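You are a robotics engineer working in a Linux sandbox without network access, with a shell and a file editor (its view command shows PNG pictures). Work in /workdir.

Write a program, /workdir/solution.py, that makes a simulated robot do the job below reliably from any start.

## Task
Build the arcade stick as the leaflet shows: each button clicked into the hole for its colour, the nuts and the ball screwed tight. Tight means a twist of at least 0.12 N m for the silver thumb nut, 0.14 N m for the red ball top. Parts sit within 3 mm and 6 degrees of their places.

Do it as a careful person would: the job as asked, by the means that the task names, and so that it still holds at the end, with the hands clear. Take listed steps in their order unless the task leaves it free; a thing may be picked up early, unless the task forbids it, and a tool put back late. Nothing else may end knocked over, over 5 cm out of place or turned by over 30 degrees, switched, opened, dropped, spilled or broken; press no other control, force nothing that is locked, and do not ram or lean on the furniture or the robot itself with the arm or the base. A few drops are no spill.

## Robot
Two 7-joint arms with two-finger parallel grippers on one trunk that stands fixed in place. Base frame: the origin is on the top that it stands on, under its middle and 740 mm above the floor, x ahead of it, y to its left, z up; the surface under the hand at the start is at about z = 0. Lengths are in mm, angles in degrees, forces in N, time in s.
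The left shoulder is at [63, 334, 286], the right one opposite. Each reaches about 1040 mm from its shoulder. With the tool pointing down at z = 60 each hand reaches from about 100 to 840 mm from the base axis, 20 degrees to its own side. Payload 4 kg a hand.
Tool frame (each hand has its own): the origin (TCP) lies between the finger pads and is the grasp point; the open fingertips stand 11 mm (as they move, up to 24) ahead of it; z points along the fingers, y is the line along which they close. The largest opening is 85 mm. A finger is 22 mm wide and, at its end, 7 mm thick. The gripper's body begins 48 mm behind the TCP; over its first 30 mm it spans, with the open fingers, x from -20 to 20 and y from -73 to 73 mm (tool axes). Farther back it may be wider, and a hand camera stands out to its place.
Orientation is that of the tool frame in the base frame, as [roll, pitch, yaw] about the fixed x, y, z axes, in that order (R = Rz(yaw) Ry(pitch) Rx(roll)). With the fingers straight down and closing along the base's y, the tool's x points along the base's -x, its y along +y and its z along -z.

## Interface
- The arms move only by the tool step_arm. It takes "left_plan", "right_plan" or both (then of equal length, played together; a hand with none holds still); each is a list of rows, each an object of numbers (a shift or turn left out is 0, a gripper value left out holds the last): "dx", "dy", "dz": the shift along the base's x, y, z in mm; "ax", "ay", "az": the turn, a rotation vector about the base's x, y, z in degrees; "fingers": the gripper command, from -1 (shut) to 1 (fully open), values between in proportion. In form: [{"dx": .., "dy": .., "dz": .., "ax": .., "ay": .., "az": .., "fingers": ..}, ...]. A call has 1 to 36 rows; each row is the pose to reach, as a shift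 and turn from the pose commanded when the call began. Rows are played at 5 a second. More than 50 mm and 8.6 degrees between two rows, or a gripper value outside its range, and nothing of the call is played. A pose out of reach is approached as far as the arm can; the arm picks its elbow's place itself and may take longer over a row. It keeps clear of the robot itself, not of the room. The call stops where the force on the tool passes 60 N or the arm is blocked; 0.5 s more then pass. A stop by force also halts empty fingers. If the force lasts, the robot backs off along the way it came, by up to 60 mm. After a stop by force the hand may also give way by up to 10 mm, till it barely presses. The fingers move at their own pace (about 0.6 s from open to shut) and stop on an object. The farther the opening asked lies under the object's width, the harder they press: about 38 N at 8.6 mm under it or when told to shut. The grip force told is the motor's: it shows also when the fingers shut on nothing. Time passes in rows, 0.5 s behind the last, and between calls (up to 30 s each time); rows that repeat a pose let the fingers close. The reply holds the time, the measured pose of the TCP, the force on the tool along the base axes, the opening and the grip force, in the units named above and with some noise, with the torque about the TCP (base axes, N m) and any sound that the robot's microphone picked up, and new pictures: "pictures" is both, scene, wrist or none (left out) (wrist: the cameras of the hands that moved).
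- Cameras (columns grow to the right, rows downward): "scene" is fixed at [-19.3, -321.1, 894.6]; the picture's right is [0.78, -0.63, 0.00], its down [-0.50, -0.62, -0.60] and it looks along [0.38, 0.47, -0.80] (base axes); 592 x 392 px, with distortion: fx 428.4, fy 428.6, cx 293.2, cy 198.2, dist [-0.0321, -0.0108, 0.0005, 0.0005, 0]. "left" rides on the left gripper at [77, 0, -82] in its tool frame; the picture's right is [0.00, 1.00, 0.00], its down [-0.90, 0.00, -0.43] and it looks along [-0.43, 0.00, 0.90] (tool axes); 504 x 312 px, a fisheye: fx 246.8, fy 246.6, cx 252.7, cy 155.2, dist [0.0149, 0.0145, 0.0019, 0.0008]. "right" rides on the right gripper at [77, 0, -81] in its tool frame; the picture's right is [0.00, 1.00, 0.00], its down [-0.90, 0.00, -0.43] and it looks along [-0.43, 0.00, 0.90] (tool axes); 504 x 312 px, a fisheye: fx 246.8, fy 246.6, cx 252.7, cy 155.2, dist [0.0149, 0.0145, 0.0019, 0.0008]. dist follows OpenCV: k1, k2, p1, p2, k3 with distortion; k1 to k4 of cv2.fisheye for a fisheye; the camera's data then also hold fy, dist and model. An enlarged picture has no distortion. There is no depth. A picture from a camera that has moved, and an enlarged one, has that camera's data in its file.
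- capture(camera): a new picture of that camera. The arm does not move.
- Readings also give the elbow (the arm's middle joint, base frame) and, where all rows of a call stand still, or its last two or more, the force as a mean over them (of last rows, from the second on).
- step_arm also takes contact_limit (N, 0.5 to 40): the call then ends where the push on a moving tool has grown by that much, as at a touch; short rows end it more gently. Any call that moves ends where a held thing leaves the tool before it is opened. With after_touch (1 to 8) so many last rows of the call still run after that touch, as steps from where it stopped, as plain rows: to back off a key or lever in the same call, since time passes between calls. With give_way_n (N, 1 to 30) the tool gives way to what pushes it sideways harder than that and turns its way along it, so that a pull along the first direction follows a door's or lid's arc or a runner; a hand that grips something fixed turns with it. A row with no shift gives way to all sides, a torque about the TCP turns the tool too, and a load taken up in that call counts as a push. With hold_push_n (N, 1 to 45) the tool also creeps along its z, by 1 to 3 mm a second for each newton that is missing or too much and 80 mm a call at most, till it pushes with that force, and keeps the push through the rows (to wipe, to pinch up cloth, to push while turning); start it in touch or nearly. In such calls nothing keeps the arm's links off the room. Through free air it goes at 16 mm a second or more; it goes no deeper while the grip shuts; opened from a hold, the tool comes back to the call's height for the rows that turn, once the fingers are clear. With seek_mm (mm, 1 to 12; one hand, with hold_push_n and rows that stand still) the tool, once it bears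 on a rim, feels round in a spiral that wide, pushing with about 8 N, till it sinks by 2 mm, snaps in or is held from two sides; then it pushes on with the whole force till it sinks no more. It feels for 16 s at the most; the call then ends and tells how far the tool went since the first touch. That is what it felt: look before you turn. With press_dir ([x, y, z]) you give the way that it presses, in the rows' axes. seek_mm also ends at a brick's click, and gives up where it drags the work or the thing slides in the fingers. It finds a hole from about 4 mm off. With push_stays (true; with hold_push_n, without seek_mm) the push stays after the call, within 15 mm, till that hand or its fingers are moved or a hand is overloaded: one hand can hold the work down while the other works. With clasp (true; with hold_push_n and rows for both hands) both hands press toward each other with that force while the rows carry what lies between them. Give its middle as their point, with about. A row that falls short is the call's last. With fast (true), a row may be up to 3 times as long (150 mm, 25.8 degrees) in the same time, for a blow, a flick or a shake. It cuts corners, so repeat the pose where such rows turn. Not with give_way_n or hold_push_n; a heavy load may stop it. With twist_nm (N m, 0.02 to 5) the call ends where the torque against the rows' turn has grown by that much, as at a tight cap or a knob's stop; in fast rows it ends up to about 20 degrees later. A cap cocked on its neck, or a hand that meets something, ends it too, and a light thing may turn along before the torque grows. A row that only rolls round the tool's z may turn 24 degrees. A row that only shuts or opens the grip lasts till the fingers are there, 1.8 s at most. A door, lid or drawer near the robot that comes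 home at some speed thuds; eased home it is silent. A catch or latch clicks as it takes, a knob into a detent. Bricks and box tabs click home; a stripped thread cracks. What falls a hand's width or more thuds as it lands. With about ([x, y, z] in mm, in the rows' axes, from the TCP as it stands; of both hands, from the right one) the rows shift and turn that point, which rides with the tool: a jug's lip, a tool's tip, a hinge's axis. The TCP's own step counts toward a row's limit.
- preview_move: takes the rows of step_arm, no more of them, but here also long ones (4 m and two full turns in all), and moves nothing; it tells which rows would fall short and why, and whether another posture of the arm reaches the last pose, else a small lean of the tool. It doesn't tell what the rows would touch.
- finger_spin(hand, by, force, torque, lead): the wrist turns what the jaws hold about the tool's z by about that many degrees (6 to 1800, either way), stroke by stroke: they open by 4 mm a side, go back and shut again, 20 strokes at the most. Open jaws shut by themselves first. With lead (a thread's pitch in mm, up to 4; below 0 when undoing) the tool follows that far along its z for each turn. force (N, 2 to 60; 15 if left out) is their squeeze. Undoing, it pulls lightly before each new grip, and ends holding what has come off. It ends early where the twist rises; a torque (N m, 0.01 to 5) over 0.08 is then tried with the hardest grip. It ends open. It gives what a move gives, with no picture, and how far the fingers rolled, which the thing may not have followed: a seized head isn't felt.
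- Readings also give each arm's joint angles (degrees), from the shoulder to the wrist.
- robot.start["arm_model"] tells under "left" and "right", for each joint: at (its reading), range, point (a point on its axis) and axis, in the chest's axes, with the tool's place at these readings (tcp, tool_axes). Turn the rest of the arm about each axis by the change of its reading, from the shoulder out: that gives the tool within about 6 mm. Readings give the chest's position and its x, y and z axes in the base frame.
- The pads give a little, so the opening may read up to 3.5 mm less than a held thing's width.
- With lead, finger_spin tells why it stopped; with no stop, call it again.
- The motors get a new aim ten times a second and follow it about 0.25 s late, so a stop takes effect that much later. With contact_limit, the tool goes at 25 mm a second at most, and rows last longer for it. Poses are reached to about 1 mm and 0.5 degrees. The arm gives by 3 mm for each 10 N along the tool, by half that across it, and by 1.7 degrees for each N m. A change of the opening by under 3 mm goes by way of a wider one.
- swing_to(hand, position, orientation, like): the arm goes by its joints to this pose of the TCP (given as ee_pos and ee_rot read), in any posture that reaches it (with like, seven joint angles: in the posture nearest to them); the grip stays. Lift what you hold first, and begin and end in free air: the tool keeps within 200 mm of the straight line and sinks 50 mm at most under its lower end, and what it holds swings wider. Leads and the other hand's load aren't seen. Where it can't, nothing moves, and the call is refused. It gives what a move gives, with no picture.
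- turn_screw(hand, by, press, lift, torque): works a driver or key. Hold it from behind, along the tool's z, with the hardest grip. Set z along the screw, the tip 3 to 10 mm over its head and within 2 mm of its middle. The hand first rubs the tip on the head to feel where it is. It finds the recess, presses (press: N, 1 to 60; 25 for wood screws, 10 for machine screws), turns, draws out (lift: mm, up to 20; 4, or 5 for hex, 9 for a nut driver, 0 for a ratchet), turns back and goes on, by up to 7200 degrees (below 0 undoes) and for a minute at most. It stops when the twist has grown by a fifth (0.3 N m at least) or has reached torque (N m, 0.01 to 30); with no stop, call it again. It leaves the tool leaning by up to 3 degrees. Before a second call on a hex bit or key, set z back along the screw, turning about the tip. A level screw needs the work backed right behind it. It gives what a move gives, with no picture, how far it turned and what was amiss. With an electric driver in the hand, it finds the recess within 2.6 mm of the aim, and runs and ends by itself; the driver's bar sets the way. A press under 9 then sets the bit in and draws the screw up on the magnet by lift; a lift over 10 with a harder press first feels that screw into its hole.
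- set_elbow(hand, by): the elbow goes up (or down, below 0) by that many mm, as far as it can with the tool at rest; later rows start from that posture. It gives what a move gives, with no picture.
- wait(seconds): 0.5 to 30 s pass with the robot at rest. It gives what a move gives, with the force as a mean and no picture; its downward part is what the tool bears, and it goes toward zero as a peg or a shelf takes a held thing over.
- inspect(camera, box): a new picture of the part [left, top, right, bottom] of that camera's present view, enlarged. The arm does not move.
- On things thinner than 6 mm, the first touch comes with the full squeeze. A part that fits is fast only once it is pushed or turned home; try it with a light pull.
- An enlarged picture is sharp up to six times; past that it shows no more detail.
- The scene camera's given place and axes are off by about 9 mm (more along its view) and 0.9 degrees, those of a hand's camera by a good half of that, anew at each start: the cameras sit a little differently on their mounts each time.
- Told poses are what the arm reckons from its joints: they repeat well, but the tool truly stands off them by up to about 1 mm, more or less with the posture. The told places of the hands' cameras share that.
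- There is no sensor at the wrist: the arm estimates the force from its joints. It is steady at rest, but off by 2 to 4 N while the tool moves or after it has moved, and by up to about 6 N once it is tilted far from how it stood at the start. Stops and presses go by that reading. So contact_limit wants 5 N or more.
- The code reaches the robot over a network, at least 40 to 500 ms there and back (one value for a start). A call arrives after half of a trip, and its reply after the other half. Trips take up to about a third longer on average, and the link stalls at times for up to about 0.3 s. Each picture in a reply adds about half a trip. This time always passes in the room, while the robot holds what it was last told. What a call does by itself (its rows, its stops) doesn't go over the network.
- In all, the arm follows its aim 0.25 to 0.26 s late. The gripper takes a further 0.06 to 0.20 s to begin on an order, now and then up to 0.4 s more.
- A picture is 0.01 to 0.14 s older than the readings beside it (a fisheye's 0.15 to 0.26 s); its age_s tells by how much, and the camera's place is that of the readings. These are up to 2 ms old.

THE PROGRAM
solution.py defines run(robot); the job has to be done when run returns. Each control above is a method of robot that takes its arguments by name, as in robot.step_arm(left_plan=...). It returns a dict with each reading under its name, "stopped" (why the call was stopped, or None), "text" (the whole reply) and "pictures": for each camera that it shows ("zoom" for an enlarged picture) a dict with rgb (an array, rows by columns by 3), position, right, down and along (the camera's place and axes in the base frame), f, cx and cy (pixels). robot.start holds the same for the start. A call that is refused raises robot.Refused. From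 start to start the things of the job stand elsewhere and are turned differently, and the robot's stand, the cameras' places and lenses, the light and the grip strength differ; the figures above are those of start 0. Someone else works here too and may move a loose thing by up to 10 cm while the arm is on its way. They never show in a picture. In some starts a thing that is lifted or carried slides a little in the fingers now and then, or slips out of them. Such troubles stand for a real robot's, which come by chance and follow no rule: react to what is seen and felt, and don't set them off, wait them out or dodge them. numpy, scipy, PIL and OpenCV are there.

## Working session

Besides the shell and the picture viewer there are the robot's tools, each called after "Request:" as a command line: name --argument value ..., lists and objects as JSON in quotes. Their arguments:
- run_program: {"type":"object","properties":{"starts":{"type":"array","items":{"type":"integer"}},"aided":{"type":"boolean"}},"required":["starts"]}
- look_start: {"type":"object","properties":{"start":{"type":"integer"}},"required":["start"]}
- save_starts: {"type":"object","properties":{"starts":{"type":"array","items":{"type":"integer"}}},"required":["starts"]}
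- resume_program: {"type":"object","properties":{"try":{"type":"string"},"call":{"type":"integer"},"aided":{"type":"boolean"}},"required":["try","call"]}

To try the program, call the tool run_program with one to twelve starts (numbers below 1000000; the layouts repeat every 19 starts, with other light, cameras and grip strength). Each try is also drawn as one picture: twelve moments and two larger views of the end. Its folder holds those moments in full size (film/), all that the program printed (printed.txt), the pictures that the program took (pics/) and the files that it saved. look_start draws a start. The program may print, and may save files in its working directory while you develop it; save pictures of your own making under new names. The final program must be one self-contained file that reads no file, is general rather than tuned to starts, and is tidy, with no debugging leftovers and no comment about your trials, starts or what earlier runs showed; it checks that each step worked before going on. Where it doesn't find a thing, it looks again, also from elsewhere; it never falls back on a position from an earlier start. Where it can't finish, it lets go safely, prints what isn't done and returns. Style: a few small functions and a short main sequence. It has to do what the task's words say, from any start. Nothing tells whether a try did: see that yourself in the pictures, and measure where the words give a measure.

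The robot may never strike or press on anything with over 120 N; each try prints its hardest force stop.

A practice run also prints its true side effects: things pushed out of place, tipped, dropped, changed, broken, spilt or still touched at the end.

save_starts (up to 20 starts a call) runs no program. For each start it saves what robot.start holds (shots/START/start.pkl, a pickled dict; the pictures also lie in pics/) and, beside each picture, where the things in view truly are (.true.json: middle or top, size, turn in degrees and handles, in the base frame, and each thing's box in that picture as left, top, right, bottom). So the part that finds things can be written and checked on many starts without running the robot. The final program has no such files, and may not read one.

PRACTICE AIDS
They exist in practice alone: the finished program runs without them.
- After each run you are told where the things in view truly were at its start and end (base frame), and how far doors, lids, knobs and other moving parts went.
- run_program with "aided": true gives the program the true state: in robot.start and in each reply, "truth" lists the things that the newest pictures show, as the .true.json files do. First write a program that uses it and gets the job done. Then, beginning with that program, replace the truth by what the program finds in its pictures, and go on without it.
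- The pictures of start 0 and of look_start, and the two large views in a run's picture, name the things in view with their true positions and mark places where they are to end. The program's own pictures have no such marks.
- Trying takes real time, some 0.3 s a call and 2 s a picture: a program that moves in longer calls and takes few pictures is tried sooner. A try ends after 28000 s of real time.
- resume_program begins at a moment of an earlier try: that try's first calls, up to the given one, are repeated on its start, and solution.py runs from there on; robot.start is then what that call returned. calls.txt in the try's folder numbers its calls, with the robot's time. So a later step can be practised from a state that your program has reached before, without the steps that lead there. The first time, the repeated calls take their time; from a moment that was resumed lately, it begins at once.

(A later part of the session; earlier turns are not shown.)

Request:
run_program --starts '[19,20,29]' --aided true

```text
start 19: the program ran to its end; ended at 496 s after 166 calls; force stops 0; side effects: none; picture: runs/016_start19/film.png
truly, at the start (base frame, mm): arcade stick case middle [272.0, 144.0, 47.0], turned -90.0 degrees; button panel middle [327.0, 384.0, 16.0], turned 0.0 degrees; lever sleeve middle [247.0, -98.0, 21.0], turned 10.0 degrees; dust disc middle [464.0, -70.0, 15.0], turned -90.0 degrees; silver thumb nut middle [489.0, 394.0, 7.0], turned -120.0 degrees; silver thumb nut middle [445.0, 256.0, 7.0], turned -66.0 degrees; silver thumb nut middle [420.0, 138.0, 7.0], turned 25.0 degrees; silver thumb nut middle [439.0, 65.0, 7.0], turned 164.0 degrees; red arcade button middle [344.0, -23.0, 17.0], turned -16.0 degrees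; red arcade button middle [106.0, -22.0, 17.0], turned -165.0 degrees; yellow arcade button middle [159.0, -95.0, 17.0], turned -28.0 degrees; yellow arcade button middle [521.0, -184.0, 17.0], turned 141.0 degrees; green arcade button middle [412.0, 2.0, 17.0], turned -86.0 degrees; green arcade button middle [366.0, -99.0, 17.0], turned -173.0 degrees; blue arcade button middle [281.0, -35.0, 17.0], turned -69.0 degrees; blue arcade button middle [112.0, 79.0, 17.0], turned -4.0 degrees
truly, at the end (base frame, mm): arcade stick case middle [272.0, 144.0, 47.0], turned -90.0 degrees; button panel middle [327.0, 384.0, 16.0], turned 0.0 degrees; lever sleeve middle [247.0, -98.0, 21.0], turned 10.0 degrees; dust disc middle [464.0, -70.0, 15.0], turned -90.0 degrees; silver thumb nut middle [489.0, 394.0, 7.0], turned -120.0 degrees; silver thumb nut middle [445.0, 256.0, 7.0], turned -66.0 degrees; silver thumb nut middle [420.0, 138.0, 7.0], turned 25.0 degrees; silver thumb nut middle [439.0, 65.0, 7.0], turned 164.0 degrees; red arcade button middle [344.0, -23.0, 17.0], turned -16.0 degrees; red arcade button middle [106.0, -22.0, 17.0], turned -165.0 degrees; yellow arcade button middle [159.0, -95.0, 17.0], turned -28.0 degrees; yellow arcade button middle [521.0, -184.0, 17.0], turned 141.0 degrees; green arcade button middle [412.0, 2.0, 17.0], turned -86.0 degrees; green arcade button middle [366.0, -99.0, 17.0], turned -173.0 degrees; blue arcade button middle [281.0, -35.0, 17.0], turned -69.0 degrees; blue arcade button middle [112.0, 79.0, 17.0], turned -4.0 degrees
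Trying again: the case does not look as it should
Trying again: the panel does not look as it should
Trying again: the left hand met something on its way down
Trying again: the case does not look as it should
Stopped: the case does not look as it should. Not done: panel, thumb nut, black button, red button, yellow button, green button, blue button, sleeve, dust disc, ball top.

start 20: the program ran to its end; ended at 522 s after 178 calls; force stops 0; side effects: none; picture: runs/016_start20/film.png
truly, at the start (base frame, mm): arcade stick case middle [322.0, 94.0, 47.0], turned -90.0 degrees; button panel middle [390.0, 342.0, 16.0], turned 1.0 degrees; lever sleeve middle [184.0, 0.0, 21.0], turned 162.0 degrees; dust disc middle [512.0, -96.0, 15.0], turned -90.0 degrees; silver thumb nut middle [465.0, 141.0, 7.0], turned -86.0 degrees; silver thumb nut middle [507.0, 129.0, 7.0], turned -96.0 degrees; silver thumb nut middle [520.0, 16.0, 7.0], turned 84.0 degrees; silver thumb nut middle [503.0, 73.0, 7.0], turned -160.0 degrees; red arcade button middle [109.0, -152.0, 17.0], turned 166.0 degrees; red arcade button middle [205.0, -137.0, 17.0], turned 17.0 degrees; yellow arcade button middle [127.0, -37.0, 17.0], turned 79.0 degrees; yellow arcade button middle [457.0, -175.0, 17.0], turned -109.0 degrees; green arcade button middle [264.0, -93.0, 17.0], turned -15.0 degrees; green arcade button middle [364.0, -160.0, 17.0], turned -103.0 degrees; blue arcade button middle [636.0, -216.0, 17.0], turned -17.0 degrees; blue arcade button middle [204.0, -69.0, 17.0], turned 110.0 degrees
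truly, at the end (base frame, mm): arcade stick case middle [322.0, 94.0, 47.0], turned -90.0 degrees; button panel middle [390.0, 342.0, 16.0], turned 1.0 degrees; lever sleeve middle [184.0, 0.0, 21.0], turned 162.0 degrees; dust disc middle [512.0, -96.0, 15.0], turned -90.0 degrees; silver thumb nut middle [465.0, 141.0, 7.0], turned -86.0 degrees; silver thumb nut middle [507.0, 129.0, 7.0], turned -96.0 degrees; silver thumb nut middle [520.0, 16.0, 7.0], turned 84.0 degrees; silver thumb nut middle [503.0, 73.0, 7.0], turned -160.0 degrees; red arcade button middle [109.0, -152.0, 17.0], turned 166.0 degrees; red arcade button middle [205.0, -137.0, 17.0], turned 17.0 degrees; yellow arcade button middle [127.0, -37.0, 17.0], turned 79.0 degrees; yellow arcade button middle [457.0, -175.0, 17.0], turned -109.0 degrees; green arcade button middle [264.0, -93.0, 17.0], turned -15.0 degrees; green arcade button middle [364.0, -160.0, 17.0], turned -103.0 degrees; blue arcade button middle [636.0, -216.0, 17.0], turned -17.0 degrees; blue arcade button middle [204.0, -69.0, 17.0], turned 110.0 degrees
Trying again: the left hand met something on its way down
Trying again: the left hand met something on its way down
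Trying again: the left hand met something on its way down
Trying again: the left hand met something on its way down
Stopped: the left hand met something on its way down. Not done: panel, thumb nut, black button, red button, yellow button, green button, blue button, sleeve, dust disc, ball top.

start 29: the program ran to its end; ended at 461 s after 157 calls; force stops 0; side effects: none; picture: runs/016_start29/film.png
truly, at the start (base frame, mm): arcade stick case middle [226.0, 227.0, 47.0], turned -90.0 degrees; button panel middle [277.0, 483.0, 16.0], turned 0.0 degrees; lever sleeve middle [173.0, 7.0, 21.0], turned 76.0 degrees; dust disc middle [414.0, 99.0, 15.0], turned -93.0 degrees; silver thumb nut middle [415.0, 366.0, 7.0], turned -129.0 degrees; silver thumb nut middle [404.0, 205.0, 7.0], turned 50.0 degrees; silver thumb nut middle [411.0, 320.0, 7.0], turned 5.0 degrees; silver thumb nut middle [350.0, 69.0, 7.0], turned -163.0 degrees; red arcade button middle [285.0, -15.0, 17.0], turned -84.0 degrees; red arcade button middle [70.0, 86.0, 17.0], turned -27.0 degrees; yellow arcade button middle [348.0, -16.0, 17.0], turned 53.0 degrees; green arcade button middle [508.0, -57.0, 17.0], turned -96.0 degrees; green arcade button middle [119.0, -21.0, 17.0], turned -99.0 degrees; blue arcade button middle [354.0, 135.0, 17.0], turned -94.0 degrees; blue arcade button middle [235.0, 59.0, 17.0], turned 18.0 degrees; black arcade button middle [360.0, 364.0, 17.0], turned -128.0 degrees
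truly, at the end (base frame, mm): arcade stick case middle [226.0, 227.0, 47.0], turned -90.0 degrees; button panel middle [277.0, 487.0, 16.0], turned -4.0 degrees; lever sleeve middle [173.0, 7.0, 21.0], turned 76.0 degrees; dust disc middle [414.0, 99.0, 15.0], turned -93.0 degrees; silver thumb nut middle [415.0, 366.0, 7.0], turned -129.0 degrees; silver thumb nut middle [404.0, 205.0, 7.0], turned 50.0 degrees; silver thumb nut middle [411.0, 320.0, 7.0], turned 5.0 degrees; silver thumb nut middle [350.0, 69.0, 7.0], turned -163.0 degrees; red arcade button middle [285.0, -15.0, 17.0], turned -84.0 degrees; red arcade button middle [70.0, 86.0, 17.0], turned -27.0 degrees; yellow arcade button middle [348.0, -16.0, 17.0], turned 53.0 degrees; green arcade button middle [508.0, -57.0, 17.0], turned -96.0 degrees; green arcade button middle [119.0, -21.0, 17.0], turned -99.0 degrees; blue arcade button middle [354.0, 135.0, 17.0], turned -94.0 degrees; blue arcade button middle [235.0, 59.0, 17.0], turned 18.0 degrees; black arcade button middle [360.0, 364.0, 17.0], turned -128.0 degrees
Trying again: the panel or the case is not to be seen
Trying again: the case does not look as it should
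Trying again: the panel does not look as it should
Trying again: the fingers missed the panel's holes
Stopped: the fingers missed the panel's holes. Not done: panel, thumb nut, black button, red button, yellow button, green button, blue button, sleeve, dust disc, ball top.
```

```bash
cd /workdir; sed -n 1,200p runs/016_start20/log.txt | cut -c1-210 | grep -v "shot" | sed -n '1,8p;18,62p'; for k in 19 29; do echo; grep -v "^#" runs/016_start$k/log.txt | cut -c1-170 | grep -v "search_plate" | head -32; done
```

```text
#1 swing<stand_ready r t 1.4 [360.1, -200.6, 379.6] [179.8, 0.2, 166.5] F [-0.3, 0.3, 0.2] w 85.3 0.0 e [74, -333, 706] j3 -15 j7 143  
#2 swing<stand_ready l t 3.0 [360.1, 199.7, 380.1] [-180.0, 0.1, 174.6] F [0.3, 0.7, -0.5] w 85.3 0.0 e [76, 334, 706] j3 -19 j7 161  
#3 swing<call_up<survey l t 6.0 [476.0, 271.2, 719.9] [-163.1, 42.2, -163.3] F [1.8, 0.4, 1.3] w 85.3 0.0 e [53, 342, 706] j3 24 j7 161  
#4 swing<survey<mount_panel r t 11.2 [480.2, -20.6, 369.9] [-179.8, 0.0, 90.1] F [-1.3, -0.2, 0.3] w 85.3 0.0 e [220, -193, 650] j3 12 j7 58  
#6 swing<survey<mount_panel r t 13.7 [269.1, -20.7, 369.6] [179.9, -0.1, 89.9] F [-0.6, 0.0, -1.6] w 85.3 0.0 e [98, -284, 702] j3 0 j7 34  
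#8 swing<survey<mount_panel r t 18.9 [249.8, -130.2, 370.3] [-179.8, 0.0, -0.1] F [-0.4, 1.9, 0.0] w 85.3 0.1 e [39, -363, 705] j3 3 j7 -47  
#10 swing<survey<mount_panel r t 23.9 [330.2, -169.5, 369.8] [179.8, 0.1, -90.0] F [-1.0, 0.2, 0.6] w 85.3 0.1 e [64, -334, 707] j3 7 j7 -120  
#12 swing<survey<mount_panel r t 26.4 [520.3, -170.5, 369.8] [180.0, 0.2, -90.3] F [-0.6, 0.2, -0.1] w 85.3 0.0 e [217, -254, 669] j3 15 j7 -104  
    search_plate find_plates<mount_panel [395.28 350.06  18.     0.  ] s0.79
    search_plate find_plates<mount_panel [393.4  345.06  18.     0.  ] s0.80
    search_plate find_plates<mount_panel [395.38 345.2   18.     0.  ] s0.80
    search_plate find_plates<mount_panel [321.78  98.22  20.   -88.  ] s0.72
    search_plate find_plates<mount_panel [321.47  95.3   20.   -92.  ] s0.88
    search_plate find_plates<mount_panel [321.19  91.96  20.   -88.  ] s0.90
    search_plate find_plates<mount_panel [324.3   88.73  20.   -88.  ] s0.92
    search_plate find_plates<mount_panel [333.63  88.94  20.   -92.  ] s0.68
    search_plate find_plates<mount_panel [317.75  94.87  20.   -88.  ] s0.78
    search_plate find_plates<mount_panel [326.32  92.16  20.   -92.  ] s0.89
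    search_plate find_plates<mount_panel [324.13  96.38  20.   -84.  ] s0.77
#27 swing<travel<view_from l t 84.1 [395.2, 344.9, 217.4] [179.9, -0.2, -102.4] F [-1.0, -0.7, 2.9] w 85.3 0.1 e [134, 366, 699] j3 -22 j7 100  
#29 swing<travel<view_from l t 89.0 [395.9, 345.3, 157.7] [-179.9, 0.1, -32.5] F [0.8, -0.2, 1.7] w 85.3 0.0 e [174, 375, 688] j3 -20 j7 26  {'the left upper arm leant on something, up to 17 N': ''}
#31 swing<travel<view_from l t 93.6 [395.6, 345.7, 218.6] [179.9, 0.0, 37.7] F [1.4, 2.6, -0.1] w 85.3 0.0 e [132, 363, 699] j3 -21 j7 -40  
#33 swing<travel<view_from l t 98.3 [395.7, 320.0, 168.3] [-179.9, 0.2, 103.1] F [-0.3, 0.5, -0.9] w 85.3 0.1 e [168, 354, 692] j3 -13 j7 -109  
    fit_mount calibrate<mount_panel [389.75 342.17  18.     0.     0.     1.85] q0.98 mount [ 1.24 -4.44  3.02  0.08  0.49 -0.89]
#35 swing<travel<view_from l t 104.2 [324.9, 68.4, 231.8] [-179.7, 0.0, -14.7] F [1.0, 1.2, 0.9] w 85.3 0.0 e [143, 273, 694] j3 -9 j7 -33  
#37 swing<travel<view_from l t 110.5 [324.8, 68.4, 252.5] [-179.7, 0.0, -114.6] F [0.2, -0.8, 0.9] w 85.3 0.0 e [132, 278, 697] j3 -7 j7 68  
    search_near measure_case<mount_panel [321.3   94.73  52.   -89.  ] s0.91
    search_near measure_case<mount_panel [314.1   14.43  52.    93.  ] s0.47
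    align measure_case<mount_panel [321.12  93.8   52.     0.     0.   -89.5 ] q0.90 d[ 0.92 -0.2  -0.5 ]
    align measure_case<mount_panel [321.09  93.85  52.     0.     0.   -89.52] q0.72 d[-0.05 -0.03 -0.02]
#39 swing<travel<pick_panel l t 114.7 [389.5, 334.0, 169.7] [179.8, 0.1, -35.1] F [0.0, -1.7, 0.6] w 85.3 0.1 e [162, 372, 692] j3 -22 j7 28  
#40 descend<pick_panel<mount_panel l t 118.3 [392.5, 321.0, 126.8] [-179.2, -0.5, -35.1] F [1.5, 1.1, 0.9] w 59.2 0.1 e [198, 371, 681] j3 -20 j7 21 STOP stopped in row 11 (left hand): the arm was blocked; the 
!! SETBACK descend<pick_panel<mount_panel the left hand met something on its way down
#41 rise<free_hands l t 119.6 [392.4, 321.3, 141.9] [-179.2, -0.5, -35.1] F [-0.3, 0.9, 0.6] w 59.2 0.0 e [184, 369, 686] j3 -21 j7 22  {'hardest press of base, trunk or arm so far': '53 N', 'stops so far': 1}
#42 rise<free_hands l t 120.5 [392.7, 321.7, 170.4] [-179.1, -0.6, -35.1] F [-0.4, -1.0, -0.4] w 59.2 0.1 e [161, 366, 693] j3 -22 j7 25  {'hardest press of base, trunk or arm so far': '53 N', 'stops so far': 1
#43 grip<release<free_hands l t 121.8 [391.8, 321.2, 170.2] [-179.2, -0.5, -35.1] F [0.2, -0.9, -0.5] w 85.3 0.1 e [161, 365, 693] j3 -22 j7 25  {'hardest press of base, trunk or arm so far': '53 N', 'stops so 
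#44 swing<stand_ready<survey l t 124.8 [360.0, 199.4, 379.9] [-179.9, 0.0, -57.1] F [-0.7, -0.2, 1.3] w 85.3 0.1 e [74, 331, 706] j3 -4 j7 34  {'hardest press of base, trunk or arm so far': '53 N', 'stops so fa
#45 swing<survey<mount_panel l t 130.0 [274.8, 130.0, 370.1] [179.9, 0.0, 9.7] F [1.4, 1.0, -0.4] w 85.3 0.1 e [48, 347, 706] j3 -3 j7 -52  {'hardest press of base, trunk or arm so far': '53 N', 'stops so far':
#47 swing<survey<mount_panel l t 135.4 [294.9, 60.2, 369.7] [-179.8, 0.0, -79.9] F [0.2, -0.1, 3.1] w 85.3 0.0 e [94, 302, 704] j3 -3 j7 31  {'hardest press of base, trunk or arm so far': '53 N', 'stops so far'
#49 swing<survey<mount_panel l t 138.0 [505.1, 60.0, 369.7] [-180.0, -0.1, -80.0] F [0.8, -1.2, 2.0] w 85.3 0.0 e [227, 206, 652] j3 14 j7 54  {'hardest press of base, trunk or arm so far': '53 N', 'stops so fa
#51 swing<survey<mount_panel l t 140.7 [495.1, 300.4, 370.1] [-179.9, -0.2, -80.1] F [1.0, -0.7, -1.0] w 85.3 0.0 e [181, 327, 689] j3 0 j7 77  {'hardest press of base, trunk or arm so far': '53 N', 'stops so f
#53 swing<survey<mount_panel l t 143.2 [284.4, 299.8, 370.0] [-179.8, -0.1, -80.1] F [2.8, 0.0, 1.0] w 85.3 0.1 e [-28, 342, 697] j3 -2 j7 74  {'hardest press of base, trunk or arm so far': '53 N', 'stops so fa
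#55 swing<stand_ready<call_up l t 145.4 [360.3, 200.0, 380.3] [179.9, -0.2, -95.7] F [0.5, 1.4, 0.5] w 85.3 0.0 e [76, 332, 706] j3 -10 j7 72  {'hardest press of base, trunk or arm so far': '53 N', 'stops so fa
#56 swing<call_up<survey l t 148.5 [475.4, 271.2, 720.2] [-136.4, -12.5, -85.5] F [0.3, -1.0, 0.5] w 85.3 0.0 e [51, 342, 706] j3 20 j7 72  {'hardest press of base, trunk or arm so far': '53 N', 'stops so far':
#57 swing<stand_ready<call_up r t 151.5 [360.1, -199.9, 379.7] [-180.0, 0.0, -86.3] F [0.3, -0.7, 0.7] w 85.3 0.0 e [74, -330, 706] j3 0 j7 -110  {'hardest press of base, trunk or arm so far': '53 N', 'stops so
#58 swing<survey<mount_panel r t 161.3 [504.7, -20.2, 369.5] [-179.9, 0.0, 99.8] F [-1.6, -0.1, 0.5] w 85.3 0.0 e [243, -189, 637] j3 10 j7 68  {'hardest press of base, trunk or arm so far': '53 N', 'stops so f
#60 swing<survey<mount_panel r t 164.0 [294.4, -20.1, 370.1] [179.9, 0.0, 100.0] F [1.0, 1.4, 0.4] w 85.3 0.0 e [110, -274, 700] j3 0 j7 47  {'hardest press of base, trunk or arm so far': '53 N', 'stops so far'
#62 swing<survey<mount_panel r t 169.2 [275.0, -130.4, 369.5] [-179.9, 0.0, 10.0] F [-0.5, 2.6, -0.5] w 85.3 0.0 e [50, -349, 706] j3 5 j7 -33  {'hardest press of base, trunk or arm so far': '53 N', 'stops so f
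#64 swing<survey<mount_panel r t 174.1 [354.6, -169.9, 370.0] [179.9, 0.1, -80.1] F [-1.8, 2.4, 0.3] w 85.3 0.1 e [83, -324, 706] j3 -1 j7 -108  {'hardest press of base, trunk or arm so far': '53 N', 'stops so 
#66 swing<survey<mount_panel r t 176.8 [545.3, -170.0, 369.7] [-179.9, 0.2, -80.0] F [-1.4, 0.9, 0.8] w 85.3 0.1 e [243, -254, 657] j3 12 j7 -94  {'hardest press of base, trunk or arm so far': '53 N', 'stops so
    search_plate find_plates<mount_panel [388.75 342.36  18.     0.  ] s0.72
    search_plate find_plates<mount_panel [386.72 339.4   18.     4.  ] s0.82
    search_plate find_plates<mount_panel [388.71 341.92  18.     0.  ] s0.81

    fit_mount calibrate<mount_panel [324.2  383.8   18.     0.     0.    35.89] q1.00 mount [-40.27  17.16  11.2    0.15  15.28 -32.56]
    search_near measure_case<mount_panel [262.44 140.2   52.   -79.  ] s0.20
    search_near measure_case<mount_panel [279.24  65.9   52.   101.  ] s0.21
    align measure_case<mount_panel [278.87  65.34  52.     0.     0.   101.5 ] q0.15 d[-0.48  0.47  0.5 ]
    align measure_case<mount_panel [279.2   64.42  52.     0.     0.   101.64] q0.16 d[-0.97 -0.14  0.15]
!! SETBACK measure_case<mount_panel the case does not look as it should
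    fit_mount calibrate<mount_panel [304.86 271.    18.     0.     0.   138.02] q0.10 mount [ -43.19   48.83   12.25   -3.51   37.31 -133.37]
!! SETBACK calibrate<mount_panel the panel does not look as it should
    fit_mount calibrate<mount_panel [326.03 383.75  18.     0.     0.     9.22] q1.00 mount [-11.56   6.21   6.11   0.14   4.03  -8.42]
    search_near measure_case<mount_panel [266.73 142.48  52.   -81.  ] s0.90
    search_near measure_case<mount_panel [271.53  65.18  52.   101.  ] s0.51
    align measure_case<mount_panel [266.62 142.55  52.     0.     0.   -80.78] q0.95 d[-0.08 -0.1   0.22]
    align measure_case<mount_panel [266.69 142.9   52.     0.     0.   -80.79] q0.75 d[-0.34  0.12 -0.01]
    align panel_in_sight<pick_panel [324.83 383.41  18.     0.     0.     9.25] q0.96 d[-1.24 -0.14  0.03]
!! SETBACK descend<pick_panel<mount_panel the left hand met something on its way down
    fit_mount calibrate<mount_panel [302.56 384.76  18.     0.     0.    49.99] q1.00 mount [-53.53  29.08  16.69   0.32  21.61 -45.2 ]
    search_near measure_case<mount_panel [272.69 155.    52.   -85.  ] s0.08
    search_near measure_case<mount_panel [265.48  56.7   52.    87.  ] s0.15
    align measure_case<mount_panel [264.74  56.56  52.     0.     0.    86.45] q0.16 d[-0.18  0.73 -0.55]
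    align measure_case<mount_panel [264.39  55.76  52.     0.     0.    85.66] q0.14 d[-0.81  0.3  -0.8 ]
!! SETBACK measure_case<mount_panel the case does not look as it should
real 653.730877161026 cpu 103.892848192

!! SETBACK find_plates<mount_panel the panel or the case is not to be seen
    fit_mount calibrate<mount_panel [276.87 484.61  18.     0.     0.    28.11] q1.00 mount [-36.49   8.52  11.51   0.1   12.51 -25.17]
    search_near measure_case<mount_panel [197.95 206.4   52.   -79.  ] s0.27
    search_near measure_case<mount_panel [220.75 126.1   52.   101.  ] s0.23
    align measure_case<mount_panel [197.87 204.21  52.     0.     0.   -78.57] q0.18 d[ 2.13 -0.5   0.43]
    align measure_case<mount_panel [200.69 203.28  52.     0.     0.   -76.56] q0.16 d[1.47 2.58 2.01]
!! SETBACK measure_case<mount_panel the case does not look as it should
    fit_mount calibrate<mount_panel [213.66 451.05  18.     0.     0.    34.45] q0.08 mount [-95.84   7.51  48.38   0.17  29.84 -24.83]
!! SETBACK calibrate<mount_panel the panel does not look as it should
    fit_mount calibrate<mount_panel [277.24 483.76  18.     0.     0.    -0.29] q1.00 mount [-1.54 -0.72  7.36 -0.17  0.3   0.48]
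    search_near measure_case<mount_panel [216.81 150.54  52.    89.  ] s0.44
    search_near measure_case<mount_panel [226.6  227.14  52.   -91.  ] s0.89
    align measure_case<mount_panel [226.37 227.29  52.    -0.    -0.   -90.52] q0.86 d[-0.14 -0.23  0.48]
    align measure_case<mount_panel [226.59 227.15  52.    -0.    -0.   -90.49] q0.79 d[0.14 0.22 0.04]
    align panel_in_sight<pick_panel [277.17 483.67  18.     0.     0.    -0.23] q0.98 d[-0.07 -0.09  0.06]
!! SETBACK pick_panel<mount_panel the fingers missed the panel's holes
real 624.0902369022369 cpu 105.54752348
```

```bash
cd /workdir; ls; ls dev; wc -l dev/*.py; cat dev/mk.sh; cat dev/s1_geometry.py dev/s2_view.py
```

```text
__pycache__
dev
pics
runs
shots
solution.py
start0
tmp
base.py
base2.py
debug.py
e1.py
e2.py
e3.py
e4.py
e5.py
e6.py
fit0.py
lib.py
mk.sh
mont.py
nospin.py
old
s1_geometry.py
s2_view.py
s3_kit.py
s4_table.py
s5_hand.py
s6_bench.py
s7_panel.py
s8_parts.py
s9_main.py
vis0.py
   61 dev/base.py
   33 dev/base2.py
   83 dev/debug.py
   28 dev/e1.py
   66 dev/e2.py
   19 dev/e3.py
   60 dev/e4.py
   62 dev/e5.py
   73 dev/e6.py
   31 dev/fit0.py
   30 dev/lib.py
    6 dev/mont.py
    1 dev/nospin.py
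  129 dev/s1_geometry.py
  173 dev/s2_view.py
  103 dev/s3_kit.py
   85 dev/s4_table.py
  178 dev/s5_hand.py
  139 dev/s6_bench.py
  159 dev/s7_panel.py
  192 dev/s8_parts.py
   57 dev/s9_main.py
   22 dev/vis0.py
 1790 total
#!/bin/bash
cd /workdir; cat dev/s[0-9]_*.py dev/debug.py "$@" > solution.py; python3 -m py_compile solution.py
"""Builds the arcade stick as its leaflet shows. Lengths are in mm, angles in degrees."""
from collections import namedtuple
from itertools import permutations
from types import SimpleNamespace

import cv2
import numpy as np
from scipy.ndimage import gaussian_filter1d
from scipy.optimize import least_squares
from scipy.spatial.transform import Rotation

UP = np.array([0.0, 0.0, 1.0])


class Setback(Exception):
    """A step went wrong, and may be tried again."""


class NoWay(Setback):
    """The arm has no way to a pose."""


class Unfinished(Exception):
    """The job cannot be carried on."""


# ---------------------------------------------------------------- geometry

def frame(shift=(0, 0, 0), turn=(0, 0, 0)):
    """The 4 x 4 pose with this shift and rotation vector."""
    pose = np.eye(4)
    pose[:3, :3] = Rotation.from_rotvec(turn, degrees=True).as_matrix()
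    pose[:3, 3] = shift
    return pose


def apply(pose, points):
    return np.asarray(points, float) @ pose[:3, :3].T + pose[:3, 3]


def turn_of(pose):
    return Rotation.from_matrix(pose[:3, :3]).as_rotvec(degrees=True)


def bearing(vector):
    return np.degrees(np.arctan2(vector[1], vector[0]))


def towards(angle):
    return np.array([np.cos(np.radians(angle)), np.sin(np.radians(angle)), 0.0])


def wrap(angle):
    return (angle + 180) % 360 - 180


def unit(vectors):
    return vectors / (np.linalg.norm(vectors, axis=-1, keepdims=True) + 1e-9)


def gap(a, b):
    """Distance in the plane of the table."""
    return float(np.hypot(a[0] - b[0], a[1] - b[1]))


def grid(reach, step):
    x, y = np.meshgrid(*[np.arange(-reach, reach + step / 2, step)] * 2)
    return np.c_[x.ravel(), y.ravel(), np.zeros(x.size)]


def tool_pose(point, heading, lean=0):
    """Fingers down, the hand camera looking towards the heading; a lean takes the wrist back."""
    return frame(point, (0, 0, heading)) @ frame(turn=(0, 180 - lean, 0))


def raised(pose, by):
    return frame(by * UP) @ pose


def heading_of(pose):
    return bearing(pose[:3, 1]) - 90


# An outline has one row for each point: its place, its tangent (the outside lies to
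# the right), and +1 or -1 where the outside is known to be the brighter or darker side.

def rim(centre, radius, contrast=0, count=32):
    angles = np.linspace(0, 2 * np.pi, count, endpoint=False)
    out = np.c_[np.cos(angles), np.sin(angles), np.zeros(count)]
    return np.c_[np.add(centre, radius * out), np.cross(UP, out), np.full(count, contrast)]


def flanks(eye, x, y, radius, low, high, contrast=0, count=6):
    """The two sides of an upright cylinder as seen from the eye."""
    axis = np.c_[np.full(count, x), np.full(count, y), np.linspace(low, high, count)]
    right = unit(np.cross([x - eye[0], y - eye[1], 0], UP))
    return np.vstack([np.c_[axis + side * radius * right, np.tile(side * UP, (count, 1)),
                            np.full(count, contrast)] for side in (1, -1)])


def moved(pose, outline):
    return np.c_[apply(pose, outline[:, :3]), outline[:, 3:6] @ pose[:3, :3].T, outline[:, 6]]


def turned_shape(stack, bore=0.0):
    """The shape of a stack of upright cylinders (radius, low, high): its outline as an eye sees it."""
    def shape(eye):
        outline = np.vstack([rim((0, 0, z), radius) for radius, *ends in stack for z in ends]
                            + [flanks(eye, 0, 0, radius, low + 1, high - 1, 0, int(high - low) // 3)
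                               for radius, low, high in stack])
        ray = eye - outline[:, :3]
        nearest = -(outline[:, :2] * ray[:, :2]).sum(1) / (ray[:, :2] ** 2).sum(1)
        seen = np.ones(len(outline), bool)
        for radius, low, high in stack:
            first, last = (np.maximum((z - outline[:, 2]) / ray[:, 2], 0) for z in (low, high))
            passes = outline[:, :2] + np.clip(nearest, first, last)[:, None] * ray[:, :2]
            seen &= (last == first) | (np.linalg.norm(passes, axis=1) > radius - 0.1)
        return np.vstack([outline[seen], rim((0, 0, stack[-1][2]), bore, -1, 16 if bore else 0)])
    return shape


def ball_shape(radius, height):
    def shape(eye):
        sight = eye - height * UP
        share = radius / np.linalg.norm(sight)
        facing = frame(height * UP, Rotation.align_vectors(sight, UP)[0].as_rotvec(degrees=True))
        return moved(facing, rim(share * radius * UP, radius * np.sqrt(1 - share ** 2), 0, 48))
    return shape


# ---------------------------------------------------------------- pictures

class View:
    """An enlarged picture with the fingers and their load blanked out.

    The camera holds what is known of it: how it sits on its mount, and the colour it gives to white.
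    """

    def __init__(self, picture, camera, blanks):
        self.camera, self.told = camera, frame(picture["position"])
        self.told[:3, :3] = Rotation.from_matrix(np.c_[picture["right"], picture["down"], picture["along"]]).as_matrix()
        self.focal, self.middle = picture["f"], np.array([picture["cx"], picture["cy"]])
        self.image = cv2.GaussianBlur(np.sqrt(picture["rgb"].astype(np.float32) / 255), (0, 0), 0.8)
        self.fields = {}
        for corners in blanks:
            pixels = np.clip(self.pixels(corners), -5000, 5000).astype(np.int32)
            cv2.fillConvexPoly(self.image, cv2.convexHull(pixels), (np.nan,) * 3)

    @property
    def pose(self):
        return self.told @ self.camera.mount

    @property
    def eye(self):
        return self.pose[:3, 3]

    def pixels(self, points):
        local = (points - self.eye) @ self.pose[:3, :3]
        return self.middle + self.focal * local[..., :2] / np.maximum(local[..., 2:], 1e-3)

    def tints(self):
        """At each pixel the logarithms of red over green and of green over blue; nought for white."""
        smooth = cv2.GaussianBlur(self.image, (0, 0), 0.8) / self.camera.white
        return -2 * np.diff(np.log(smooth + 0.02), axis=2).astype(np.float32)

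    def support(self, outline, shifts, grain):
        """How well the picture's edges follow the outline at each shift (up to 1); NaN out of sight."""
        distance = np.linalg.norm(outline[:, :3].mean(0) + shifts.mean(0) - self.eye)
        blur = max(1, round(grain * self.focal / distance))
        if blur not in self.fields:
            self.fields[blur] = edge_field(self.image, blur)
        points = shifts[:, None] + outline[:, :3]
        start = self.pixels(points)
        x, y = np.moveaxis(unit(self.pixels(points + outline[:, 3:6]) - start), 2, 0)
        fit = (sample(self.fields[blur], start) * np.dstack([y * y - x * x, -2 * x * y])).sum(2)
        seen = np.isfinite(fit).mean(1)
        return np.where(seen > 0.6, np.nan_to_num(fit).mean(1) / np.maximum(seen, 0.9), np.nan)

    def edges(self, outline, reach):
        """For each outline point: the best edge within reach, its normal, and whether it is clear."""
        start = self.pixels(outline[:, :3])
        along = unit(self.pixels(outline[:, :3] + 0.1 * outline[:, 3:6]) - start)
        normal = np.c_[-along[:, 1], along[:, 0]]
        span = max(2.5, reach * self.focal / np.linalg.norm(outline[:, :3].mean(0) - self.eye))
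        steps = np.arange(-int(2 * span) - 1, int(2 * span) + 2) / 2
        profile = sample(self.image, start[:, None] + steps[:, None] * normal[:, None])
        slope = gaussian_filter1d(profile, 1.0, axis=1, order=1, mode="nearest")
        contrast = outline[:, 6:]
        power = np.where(contrast != 0, contrast * slope.sum(2), np.abs(slope).sum(2))
        seen = np.isfinite(power).all(1)
        power = np.nan_to_num(power)
        best = (power * (1 - 0.5 * (steps / span) ** 2))[:, 1:-1].argmax(1) + 1
        before, peak, after = (power[np.arange(len(best)), best + i] for i in (-1, 0, 1))
        between = np.clip(0.5 * (before - after) / np.minimum(before - 2 * peak + after, -1e-9), -1, 1)
        found = start + (steps[best] + between / 2)[:, None] * normal
        return found, normal, seen & (peak > 0.012) & (np.abs(between) < 1), seen


def sample(image, pixels):
    pixels = pixels.astype(np.float32)
    return cv2.remap(image, pixels[..., 0], pixels[..., 1], cv2.INTER_LINEAR,
                     borderMode=cv2.BORDER_CONSTANT, borderValue=(np.nan,) * 4)


def edge_field(image, blur):
    """At each pixel the edge's normal, at twice its angle: of length 1 where the edge is clear."""
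    image = cv2.GaussianBlur(image, (0, 0), 0.6 * blur)
    dx, dy = (cv2.Sobel(image, cv2.CV_32F, i, 1 - i, scale=blur / 8) for i in (1, 0))
    field = np.dstack([(dx * dx - dy * dy).sum(2), (2 * dx * dy).sum(2)])
    return field / ((dx * dx + dy * dy).sum(2, keepdims=True) + 0.012 ** 2)


def outline_in(view, shape, pose):
    return shape(apply(np.linalg.inv(pose), view.eye))


FLAT, FREE = (0, 1, 5), (0, 1, 2, 3, 4, 5)


def align(views, shape, pose, free, reaches, camera=None):
    """Fits a shape's pose to the pictures' edges along the free axes, and the mount of a given camera.

    Returns the pose and the share of the outline in sight that lies on edges.
    """
    for reach in reaches:
        start, mount = pose, camera and camera.mount
        matches, total = [], 0
        for view in views:
            outline = outline_in(view, shape, pose)
            found, normal, clear, seen = view.edges(moved(pose, outline), reach)
            matches.append((view, outline[clear, :3], found[clear], normal[clear]))
            total += seen.sum()

        def update(change):
            step = np.zeros(6)
            step[list(free)] = change[:len(free)]
            if camera:
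                camera.mount = mount @ frame(change[-6:-3], change[-3:])
            return start @ frame(step[:3], step[3:])

        def misses(change):
            trial = update(change)
            return np.concatenate([((view.pixels(apply(trial, points)) - found) * normal).sum(1)
                                   for view, points, found, normal in matches] + [0.05 * change])

        change = least_squares(misses, np.zeros(len(free) + 6 * bool(camera)), loss="cauchy", f_scale=max(1, reach)).x
        pose, error = update(change), np.abs(misses(change)[:-len(change)])
    near = max(1.2, 0.5 * views[0].focal / np.linalg.norm(pose[:3, 3] - views[0].eye))
    return pose, (error < near).sum() / max(total, 30)


def search_near(views, shape, pose, shifts, grain, yaws=(0,)):
    """The best of these shifts and turns of a shape's pose, and its support."""
    best = (pose, -1.0)
    for yaw in yaws:
        turned = pose @ frame(turn=(0, 0, yaw))
        scores = np.array([view.support(moved(turned, outline_in(view, shape, turned)), shifts, grain)
                           for view in views])
        score = np.nansum(scores, 0) / np.maximum(np.isfinite(scores).sum(0), 1)
        if score.max() > best[1]:
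            best = (frame(shifts[score.argmax()]) @ turned, score.max())
    return best


def search_plate(view, drawing, height):
    """Where the drawing of a flat thing (4 mm a pixel) best matches the picture, and how well."""
    def features(image):
        greenness = image[..., 1] - (image[..., 0] + image[..., 2]) / 2
        return cv2.GaussianBlur(np.dstack([image.mean(2), 4 * greenness]).astype(np.float32), (0, 0), 0.8)

    centre = view.eye + view.pose[:3, 2] * (view.eye[2] - height) / -view.pose[2, 2]
    u, v = np.meshgrid(*[np.arange(-480, 480, 4.0)] * 2)
    picture, pattern, best = features(view.image), features(drawing), (None, -1.0)
    for yaw in range(0, 360, 4):
        plane = frame(centre, (0, 0, yaw))
        flat = sample(picture, view.pixels(apply(plane, np.dstack([u, v, 0 * u]))))
        flat = np.where(np.isnan(flat), np.nanmean(picture, (0, 1)) + 0.01 * np.sin(u, dtype=np.float32)[..., None], flat)
        _, score, _, corner = cv2.minMaxLoc(cv2.matchTemplate(flat, pattern, cv2.TM_CCOEFF_NORMED))
        if score > best[1]:
            x, y = 4 * np.array(corner) + 2 * np.array(drawing.shape[1::-1]) - 482
            best = (plane @ frame((x, y, 0)), score)
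    return best


def fit_mount(views, shape, pose):
    """Finds how a camera sits on its mount from its views of one flat thing. Returns as align does."""
    camera, points, seen = views[0].camera, shape(1000 * UP)[:, :3], []
    for view in views:
        rough = search_near([view], shape, pose, grid(26, 2), 2, range(-6, 7, 2))[0]
        seen.append(view.pixels(apply(align([view], shape, rough, (0, 1, 2, 5), (2, 1))[0], points)))

    def update(change):
        camera.mount = frame(change[:3], change[3:6])
        return pose @ frame((*change[6:8], 0), change[8] * UP)

    def misses(change):
        places = apply(update(change), points)
        return np.concatenate([(view.pixels(places) - pixels).ravel()
                               for view, pixels in zip(views, seen)] + [0.3 * change[:6]])

    return align(views, shape, update(least_squares(misses, np.zeros(9)).x), FLAT, (3, 2, 1, 1), camera)
```

```bash
cd /workdir; cat dev/s3_kit.py dev/s4_table.py
```

```text
# ---------------------------------------------------------------- the kit
# Places are given in the frame of the panel's top face, with the lever towards -x.

LEVER = (-80, -8)
STUDS = [(x, y) for x in (-111, 111) for y in (-71, 71)]
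HOLES = {"black": [(x, 62) for x in (-60, -20, 20, 60)],
         "red": [(-20, 6), (-20, -35)], "yellow": [(20, 18), (20, -23)],
         "green": [(60, 18), (60, -23)], "blue": [(100, 12), (100, -29)]}
BORES = ([(*hole, 12 if colour == "black" else 15) for colour in HOLES for hole in HOLES[colour]]
         + [(*LEVER, 12)])
PANEL_ON_RAILS, PANEL_ON_CASE, PANEL_THICKNESS = 18.0, 52.0, 4.0


def sides(x, y, z, half_x, half_y, contrast):
    """The four straight sides of a level rectangle."""
    return [moved(frame((x, y, z), (0, 0, yaw)),
                  np.array([[t, -half, 0, 1, 0, 0, contrast] for t in np.linspace(10 - run, run - 10, 16)]))
            for yaw, run, half in ((0, half_x, half_y), (90, half_y, half_x),
                                   (180, half_x, half_y), (270, half_y, half_x))]


def panel_shape(eye, bores=BORES):
    """The rims of the holes on the eye's side, where their walls do not show."""
    rims = [rim((x, y, 0), radius - 0.1, 1) for x, y, radius in bores]
    return np.vstack([ring[np.cross(ring[:, 3:6], UP)[:, :2] @ unit(eye[:2] - bore[:2]) > -0.1]
                      for ring, bore in zip(rims, bores)])


def case_shape(eye):
    studs = [flanks(eye, x, y, 2.5, -0.5, 8.5, -1, 8) for x, y in STUDS]
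    return np.vstack(studs + [flanks(eye, *LEVER, 4.5, 7, 29), flanks(eye, *LEVER, 2.9, 35, 40)])


def case_outline(eye):
    rims = sides(0, 0, -PANEL_THICKNESS, 125, 85, 0)
    return np.vstack(rims + sides(40, -5, -43.7, 65, 42, 0) + sides(*LEVER, -13, 31, 31, 0))


def drawings():
    """Rough top views of the panel and the case on the table, for searching."""
    x, y = np.meshgrid(np.arange(-132, 133, 4), np.arange(-92, 93, 4))
    plate = (abs(x) < 125) & (abs(y) < 85)
    panel, case = np.empty((2, *x.shape, 3), np.float32)
    panel[:], case[:] = (0.55, 0.5, 0.45), (0.7, 0.6, 0.52)
    panel[plate], case[plate] = 0.9, 0.42
    for hole_x, hole_y, radius in BORES:
        panel[np.hypot(x - hole_x, y - hole_y) < radius] = 0.45
    case[(abs(x - 36) < 59) & (abs(y + 4) < 38)] = (0.42, 0.68, 0.52)
    case[(abs(x - LEVER[0]) < 30) & (abs(y - LEVER[1]) < 30)] = 0.62
    return panel, case



Kind = namedtuple("Kind", [
    "name", "shape", "colour", "seats",
    "ring",     # radius and height of its clearest edge
    "par",      # the support that its shape has in a fair picture
    "feet",     # heights at which its foot may stand: on the table or on the holder
    "height",
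    "width",    # where it is gripped
    "tips",     # height of the fingertips over its foot
    "entry",    # height of its foot over the panel where it first meets its seat,
    "rest",     # where it comes to rest,
    "home",     # and where it is to end
    "thread"])  # its pitch and the torque to tighten it with (N m), or None
Part = namedtuple("Part", "kind point")


def button(colour):
    bore, seen_as, par = (12, "grey", 0.68) if colour == "black" else (15, colour, 0.83)
    shape = turned_shape([(bore - 4, 0, 8), (bore - 0.3, 13, 24), (bore + 1.5, 24, 26.7), (bore - 2.5, 28, 33.2)])
    return Kind(f"{colour} button", shape, seen_as, HOLES[colour], ring=(bore + 1.5, 26.7), par=par, feet=(0,),
                height=34, width=2 * bore - 5, tips=28.7, entry=0, rest=-24, home=-24, thread=None)


NUT = Kind("thumb nut", turned_shape([(9.8, 0, 13)], 2.75), "grey", STUDS, ring=(9.8, 13), par=0.86, feet=(0,),
           height=13, width=19.6, tips=2, entry=11.5, rest=4.5, home=0, thread=(0.8, 0.22))
BUTTONS = [button(colour) for colour in HOLES]
SLEEVE = Kind("sleeve", turned_shape([(7, 0, 42)], 5), "grey", [LEVER], ring=(6, 42), par=0.78, feet=(0, 6),
              height=42, width=14, tips=30, entry=42, rest=-12, home=-12, thread=None)
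DISC = Kind("dust disc", turned_shape([(19, 0, 2)], 7.5), "grey", [LEVER], ring=(19, 2), par=0.76, feet=(0, 14),
            height=2, width=38, tips=-2.5, entry=42, rest=2.5, home=0, thread=None)
BALL = Kind("ball top", ball_shape(17.5, 15.5), "red", [LEVER], ring=(18, 15.5), par=0.9, feet=(0, 6),
            height=33, width=35, tips=5.5, entry=42, rest=38, home=32, thread=(1.0, 0.26))
KINDS = [NUT, *BUTTONS, SLEEVE, DISC, BALL]


def fitted_shape(kind):
    """The shape of what shows of a part above the panel, in the frame of its seat."""
    def shape(eye):
        outline = moved(frame(kind.home * UP), kind.shape(eye - kind.home * UP))
        return outline[outline[:, 2] > -0.1]
    return shape


def top_shape(fitted):
    """The shape of the panel with these parts in it."""
    buttons = [part for part in fitted if part.kind in BUTTONS]
    bores = [bore for bore in BORES if all(gap(bore, part.point) > 1 for part in buttons)]
    return lambda eye: np.vstack([panel_shape(eye, bores)] + [
        moved(frame(point), fitted_shape(kind)(eye - point)) for kind, point in buttons])


# ---------------------------------------------------------------- finding parts

CELL, TALL = 1.5, 1000.0
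CELLS = np.stack(np.meshgrid(np.arange(-160, 800, CELL), np.arange(-460, 640, CELL), [0.0]), -1)[:, :, 0]
TINTS = {"grey": (0, 0), "wood": (0.3, 0.3), "red": (0.9, 0.05), "yellow": (0.2, 1.1),
         "green": (-0.9, 0.55), "blue": (-0.6, -0.55)}


def white_of(views):
    """The colour of the brightest things in the views that are not overexposed."""
    colours = np.vstack([view.image.reshape(-1, 3)[::7] for view in views])
    colours = colours[colours.max(1) < 0.98]
    return np.median(colours[colours.min(1) > np.percentile(colours.min(1), 90)], 0)


def colour_of(views, tints, kind, point):
    """The colour of the top of a part at this place. Glare pales it, so a true colour counts treble."""
    radius, height = kind.ring
    spots = np.array([rim(point + height * UP, share * radius)[:, :3] for share in (0.55, 0.8)])
    seen = np.reshape([sample(tint, view.pixels(spots)) for view, tint in zip(views, tints)], (-1, 1, 2))
    nearest = np.linalg.norm(seen[np.isfinite(seen[:, 0, 0])] - list(TINTS.values()), axis=2).argmin(1)
    return list(TINTS)[np.argmax(np.bincount(nearest, minlength=len(TINTS)) * [1, 1, 3, 3, 3, 3])]


def ring_fit(view, radius, height):
    """How well a level ring fits the picture over each cell, give or take a cell."""
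    span = int(radius / CELL) + 2
    x, y = np.meshgrid(*[CELL * np.arange(-span, span + 1)] * 2)
    weight = np.exp(-((np.hypot(x, y) - radius) / CELL) ** 2)
    field = np.nan_to_num(edge_field(sample(view.image, view.pixels(CELLS + height * UP)), 1))
    fit = sum(cv2.filter2D(field[..., i], -1, weight * wave(2 * np.arctan2(y, x)))
              for i, wave in enumerate((np.cos, np.sin)))
    return cv2.dilate(fit / weight.sum(), np.ones((3, 3)))


def rings(views, radius, height):
    """The cells over which at least two views show this ring."""
    fits = np.sort([ring_fit(view, radius, height) for view in views], 0)
    fit = cv2.GaussianBlur(fits[-2:].mean(0), (0, 0), 1)
    return CELLS[(fit == cv2.dilate(fit, np.ones((7, 7)))) & (fit > 0.45)]


def likeness(views, kind, point):
    """How well the better half of the views of a place agree with the kind's shape; about 1 if they do."""
    pose = frame(point)
    scores = np.array([view.support(moved(pose, outline_in(view, kind.shape, pose)), grid(2, 1), 1) for view in views])
    scores = scores[np.isfinite(scores).all(1)]
    if len(scores) < 2:
        return 0.0
    better = scores[np.argsort(-scores.max(1))[:max(2, (len(scores) + 1) // 2)]]
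    return (0.7 * better.max(1).mean() + 0.3 * better.mean(0).max()) / kind.par


def spot_parts(views, kinds):
    """Everything in the views that looks like a part of these kinds, the likeliest first."""
    tints, places, found = [view.tints() for view in views], {}, []
    for kind in kinds:
        for foot in kind.feet:
            ring = kind.ring[0], kind.ring[1] + foot
            if ring not in places:
                places[ring] = rings(views, *ring)
            found += [(likeness(views, kind, point), Part(kind, point)) for point in places[ring] + foot * UP
                      if colour_of(views, tints, kind, point) == kind.colour]
    return [part for score, part in sorted(found, key=lambda pair: -pair[0]) if score > 0.78]


def pinpoint(view, kind, point):
    """The exact place of a part that a close view shows near this point, or None."""
    pose, support = search_near([view], kind.shape, frame(point), grid(8, 1), 0.8)
    point = align([view], kind.shape, pose, (0, 1), (2, 1, 0.7))[0][:3, 3]
    alike = support > 0.8 * kind.par and colour_of([view], [view.tints()], kind, point) == kind.colour
    return point if alike else None


def relief_of(view):
    """For each cell the lowest height at which the view shows bare wood behind it, so free air."""
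    warm, yellow = np.moveaxis(view.tints(), 2, 0)
    wood = (warm > 0.12) & (0.4 * warm < yellow) & (yellow < 1.6 * warm)
    wood = cv2.morphologyEx(wood.astype(np.float32), cv2.MORPH_OPEN, np.ones((7, 7)))
    relief = np.full(CELLS.shape[:2], TALL, np.float32)
    for height in (300, 250, 200, 160, 130, 100, 80, 60, 45, 30, 15, 0):
        relief[sample(wood, view.pixels(CELLS + height * UP)) > 0.9] = height
    return relief
```

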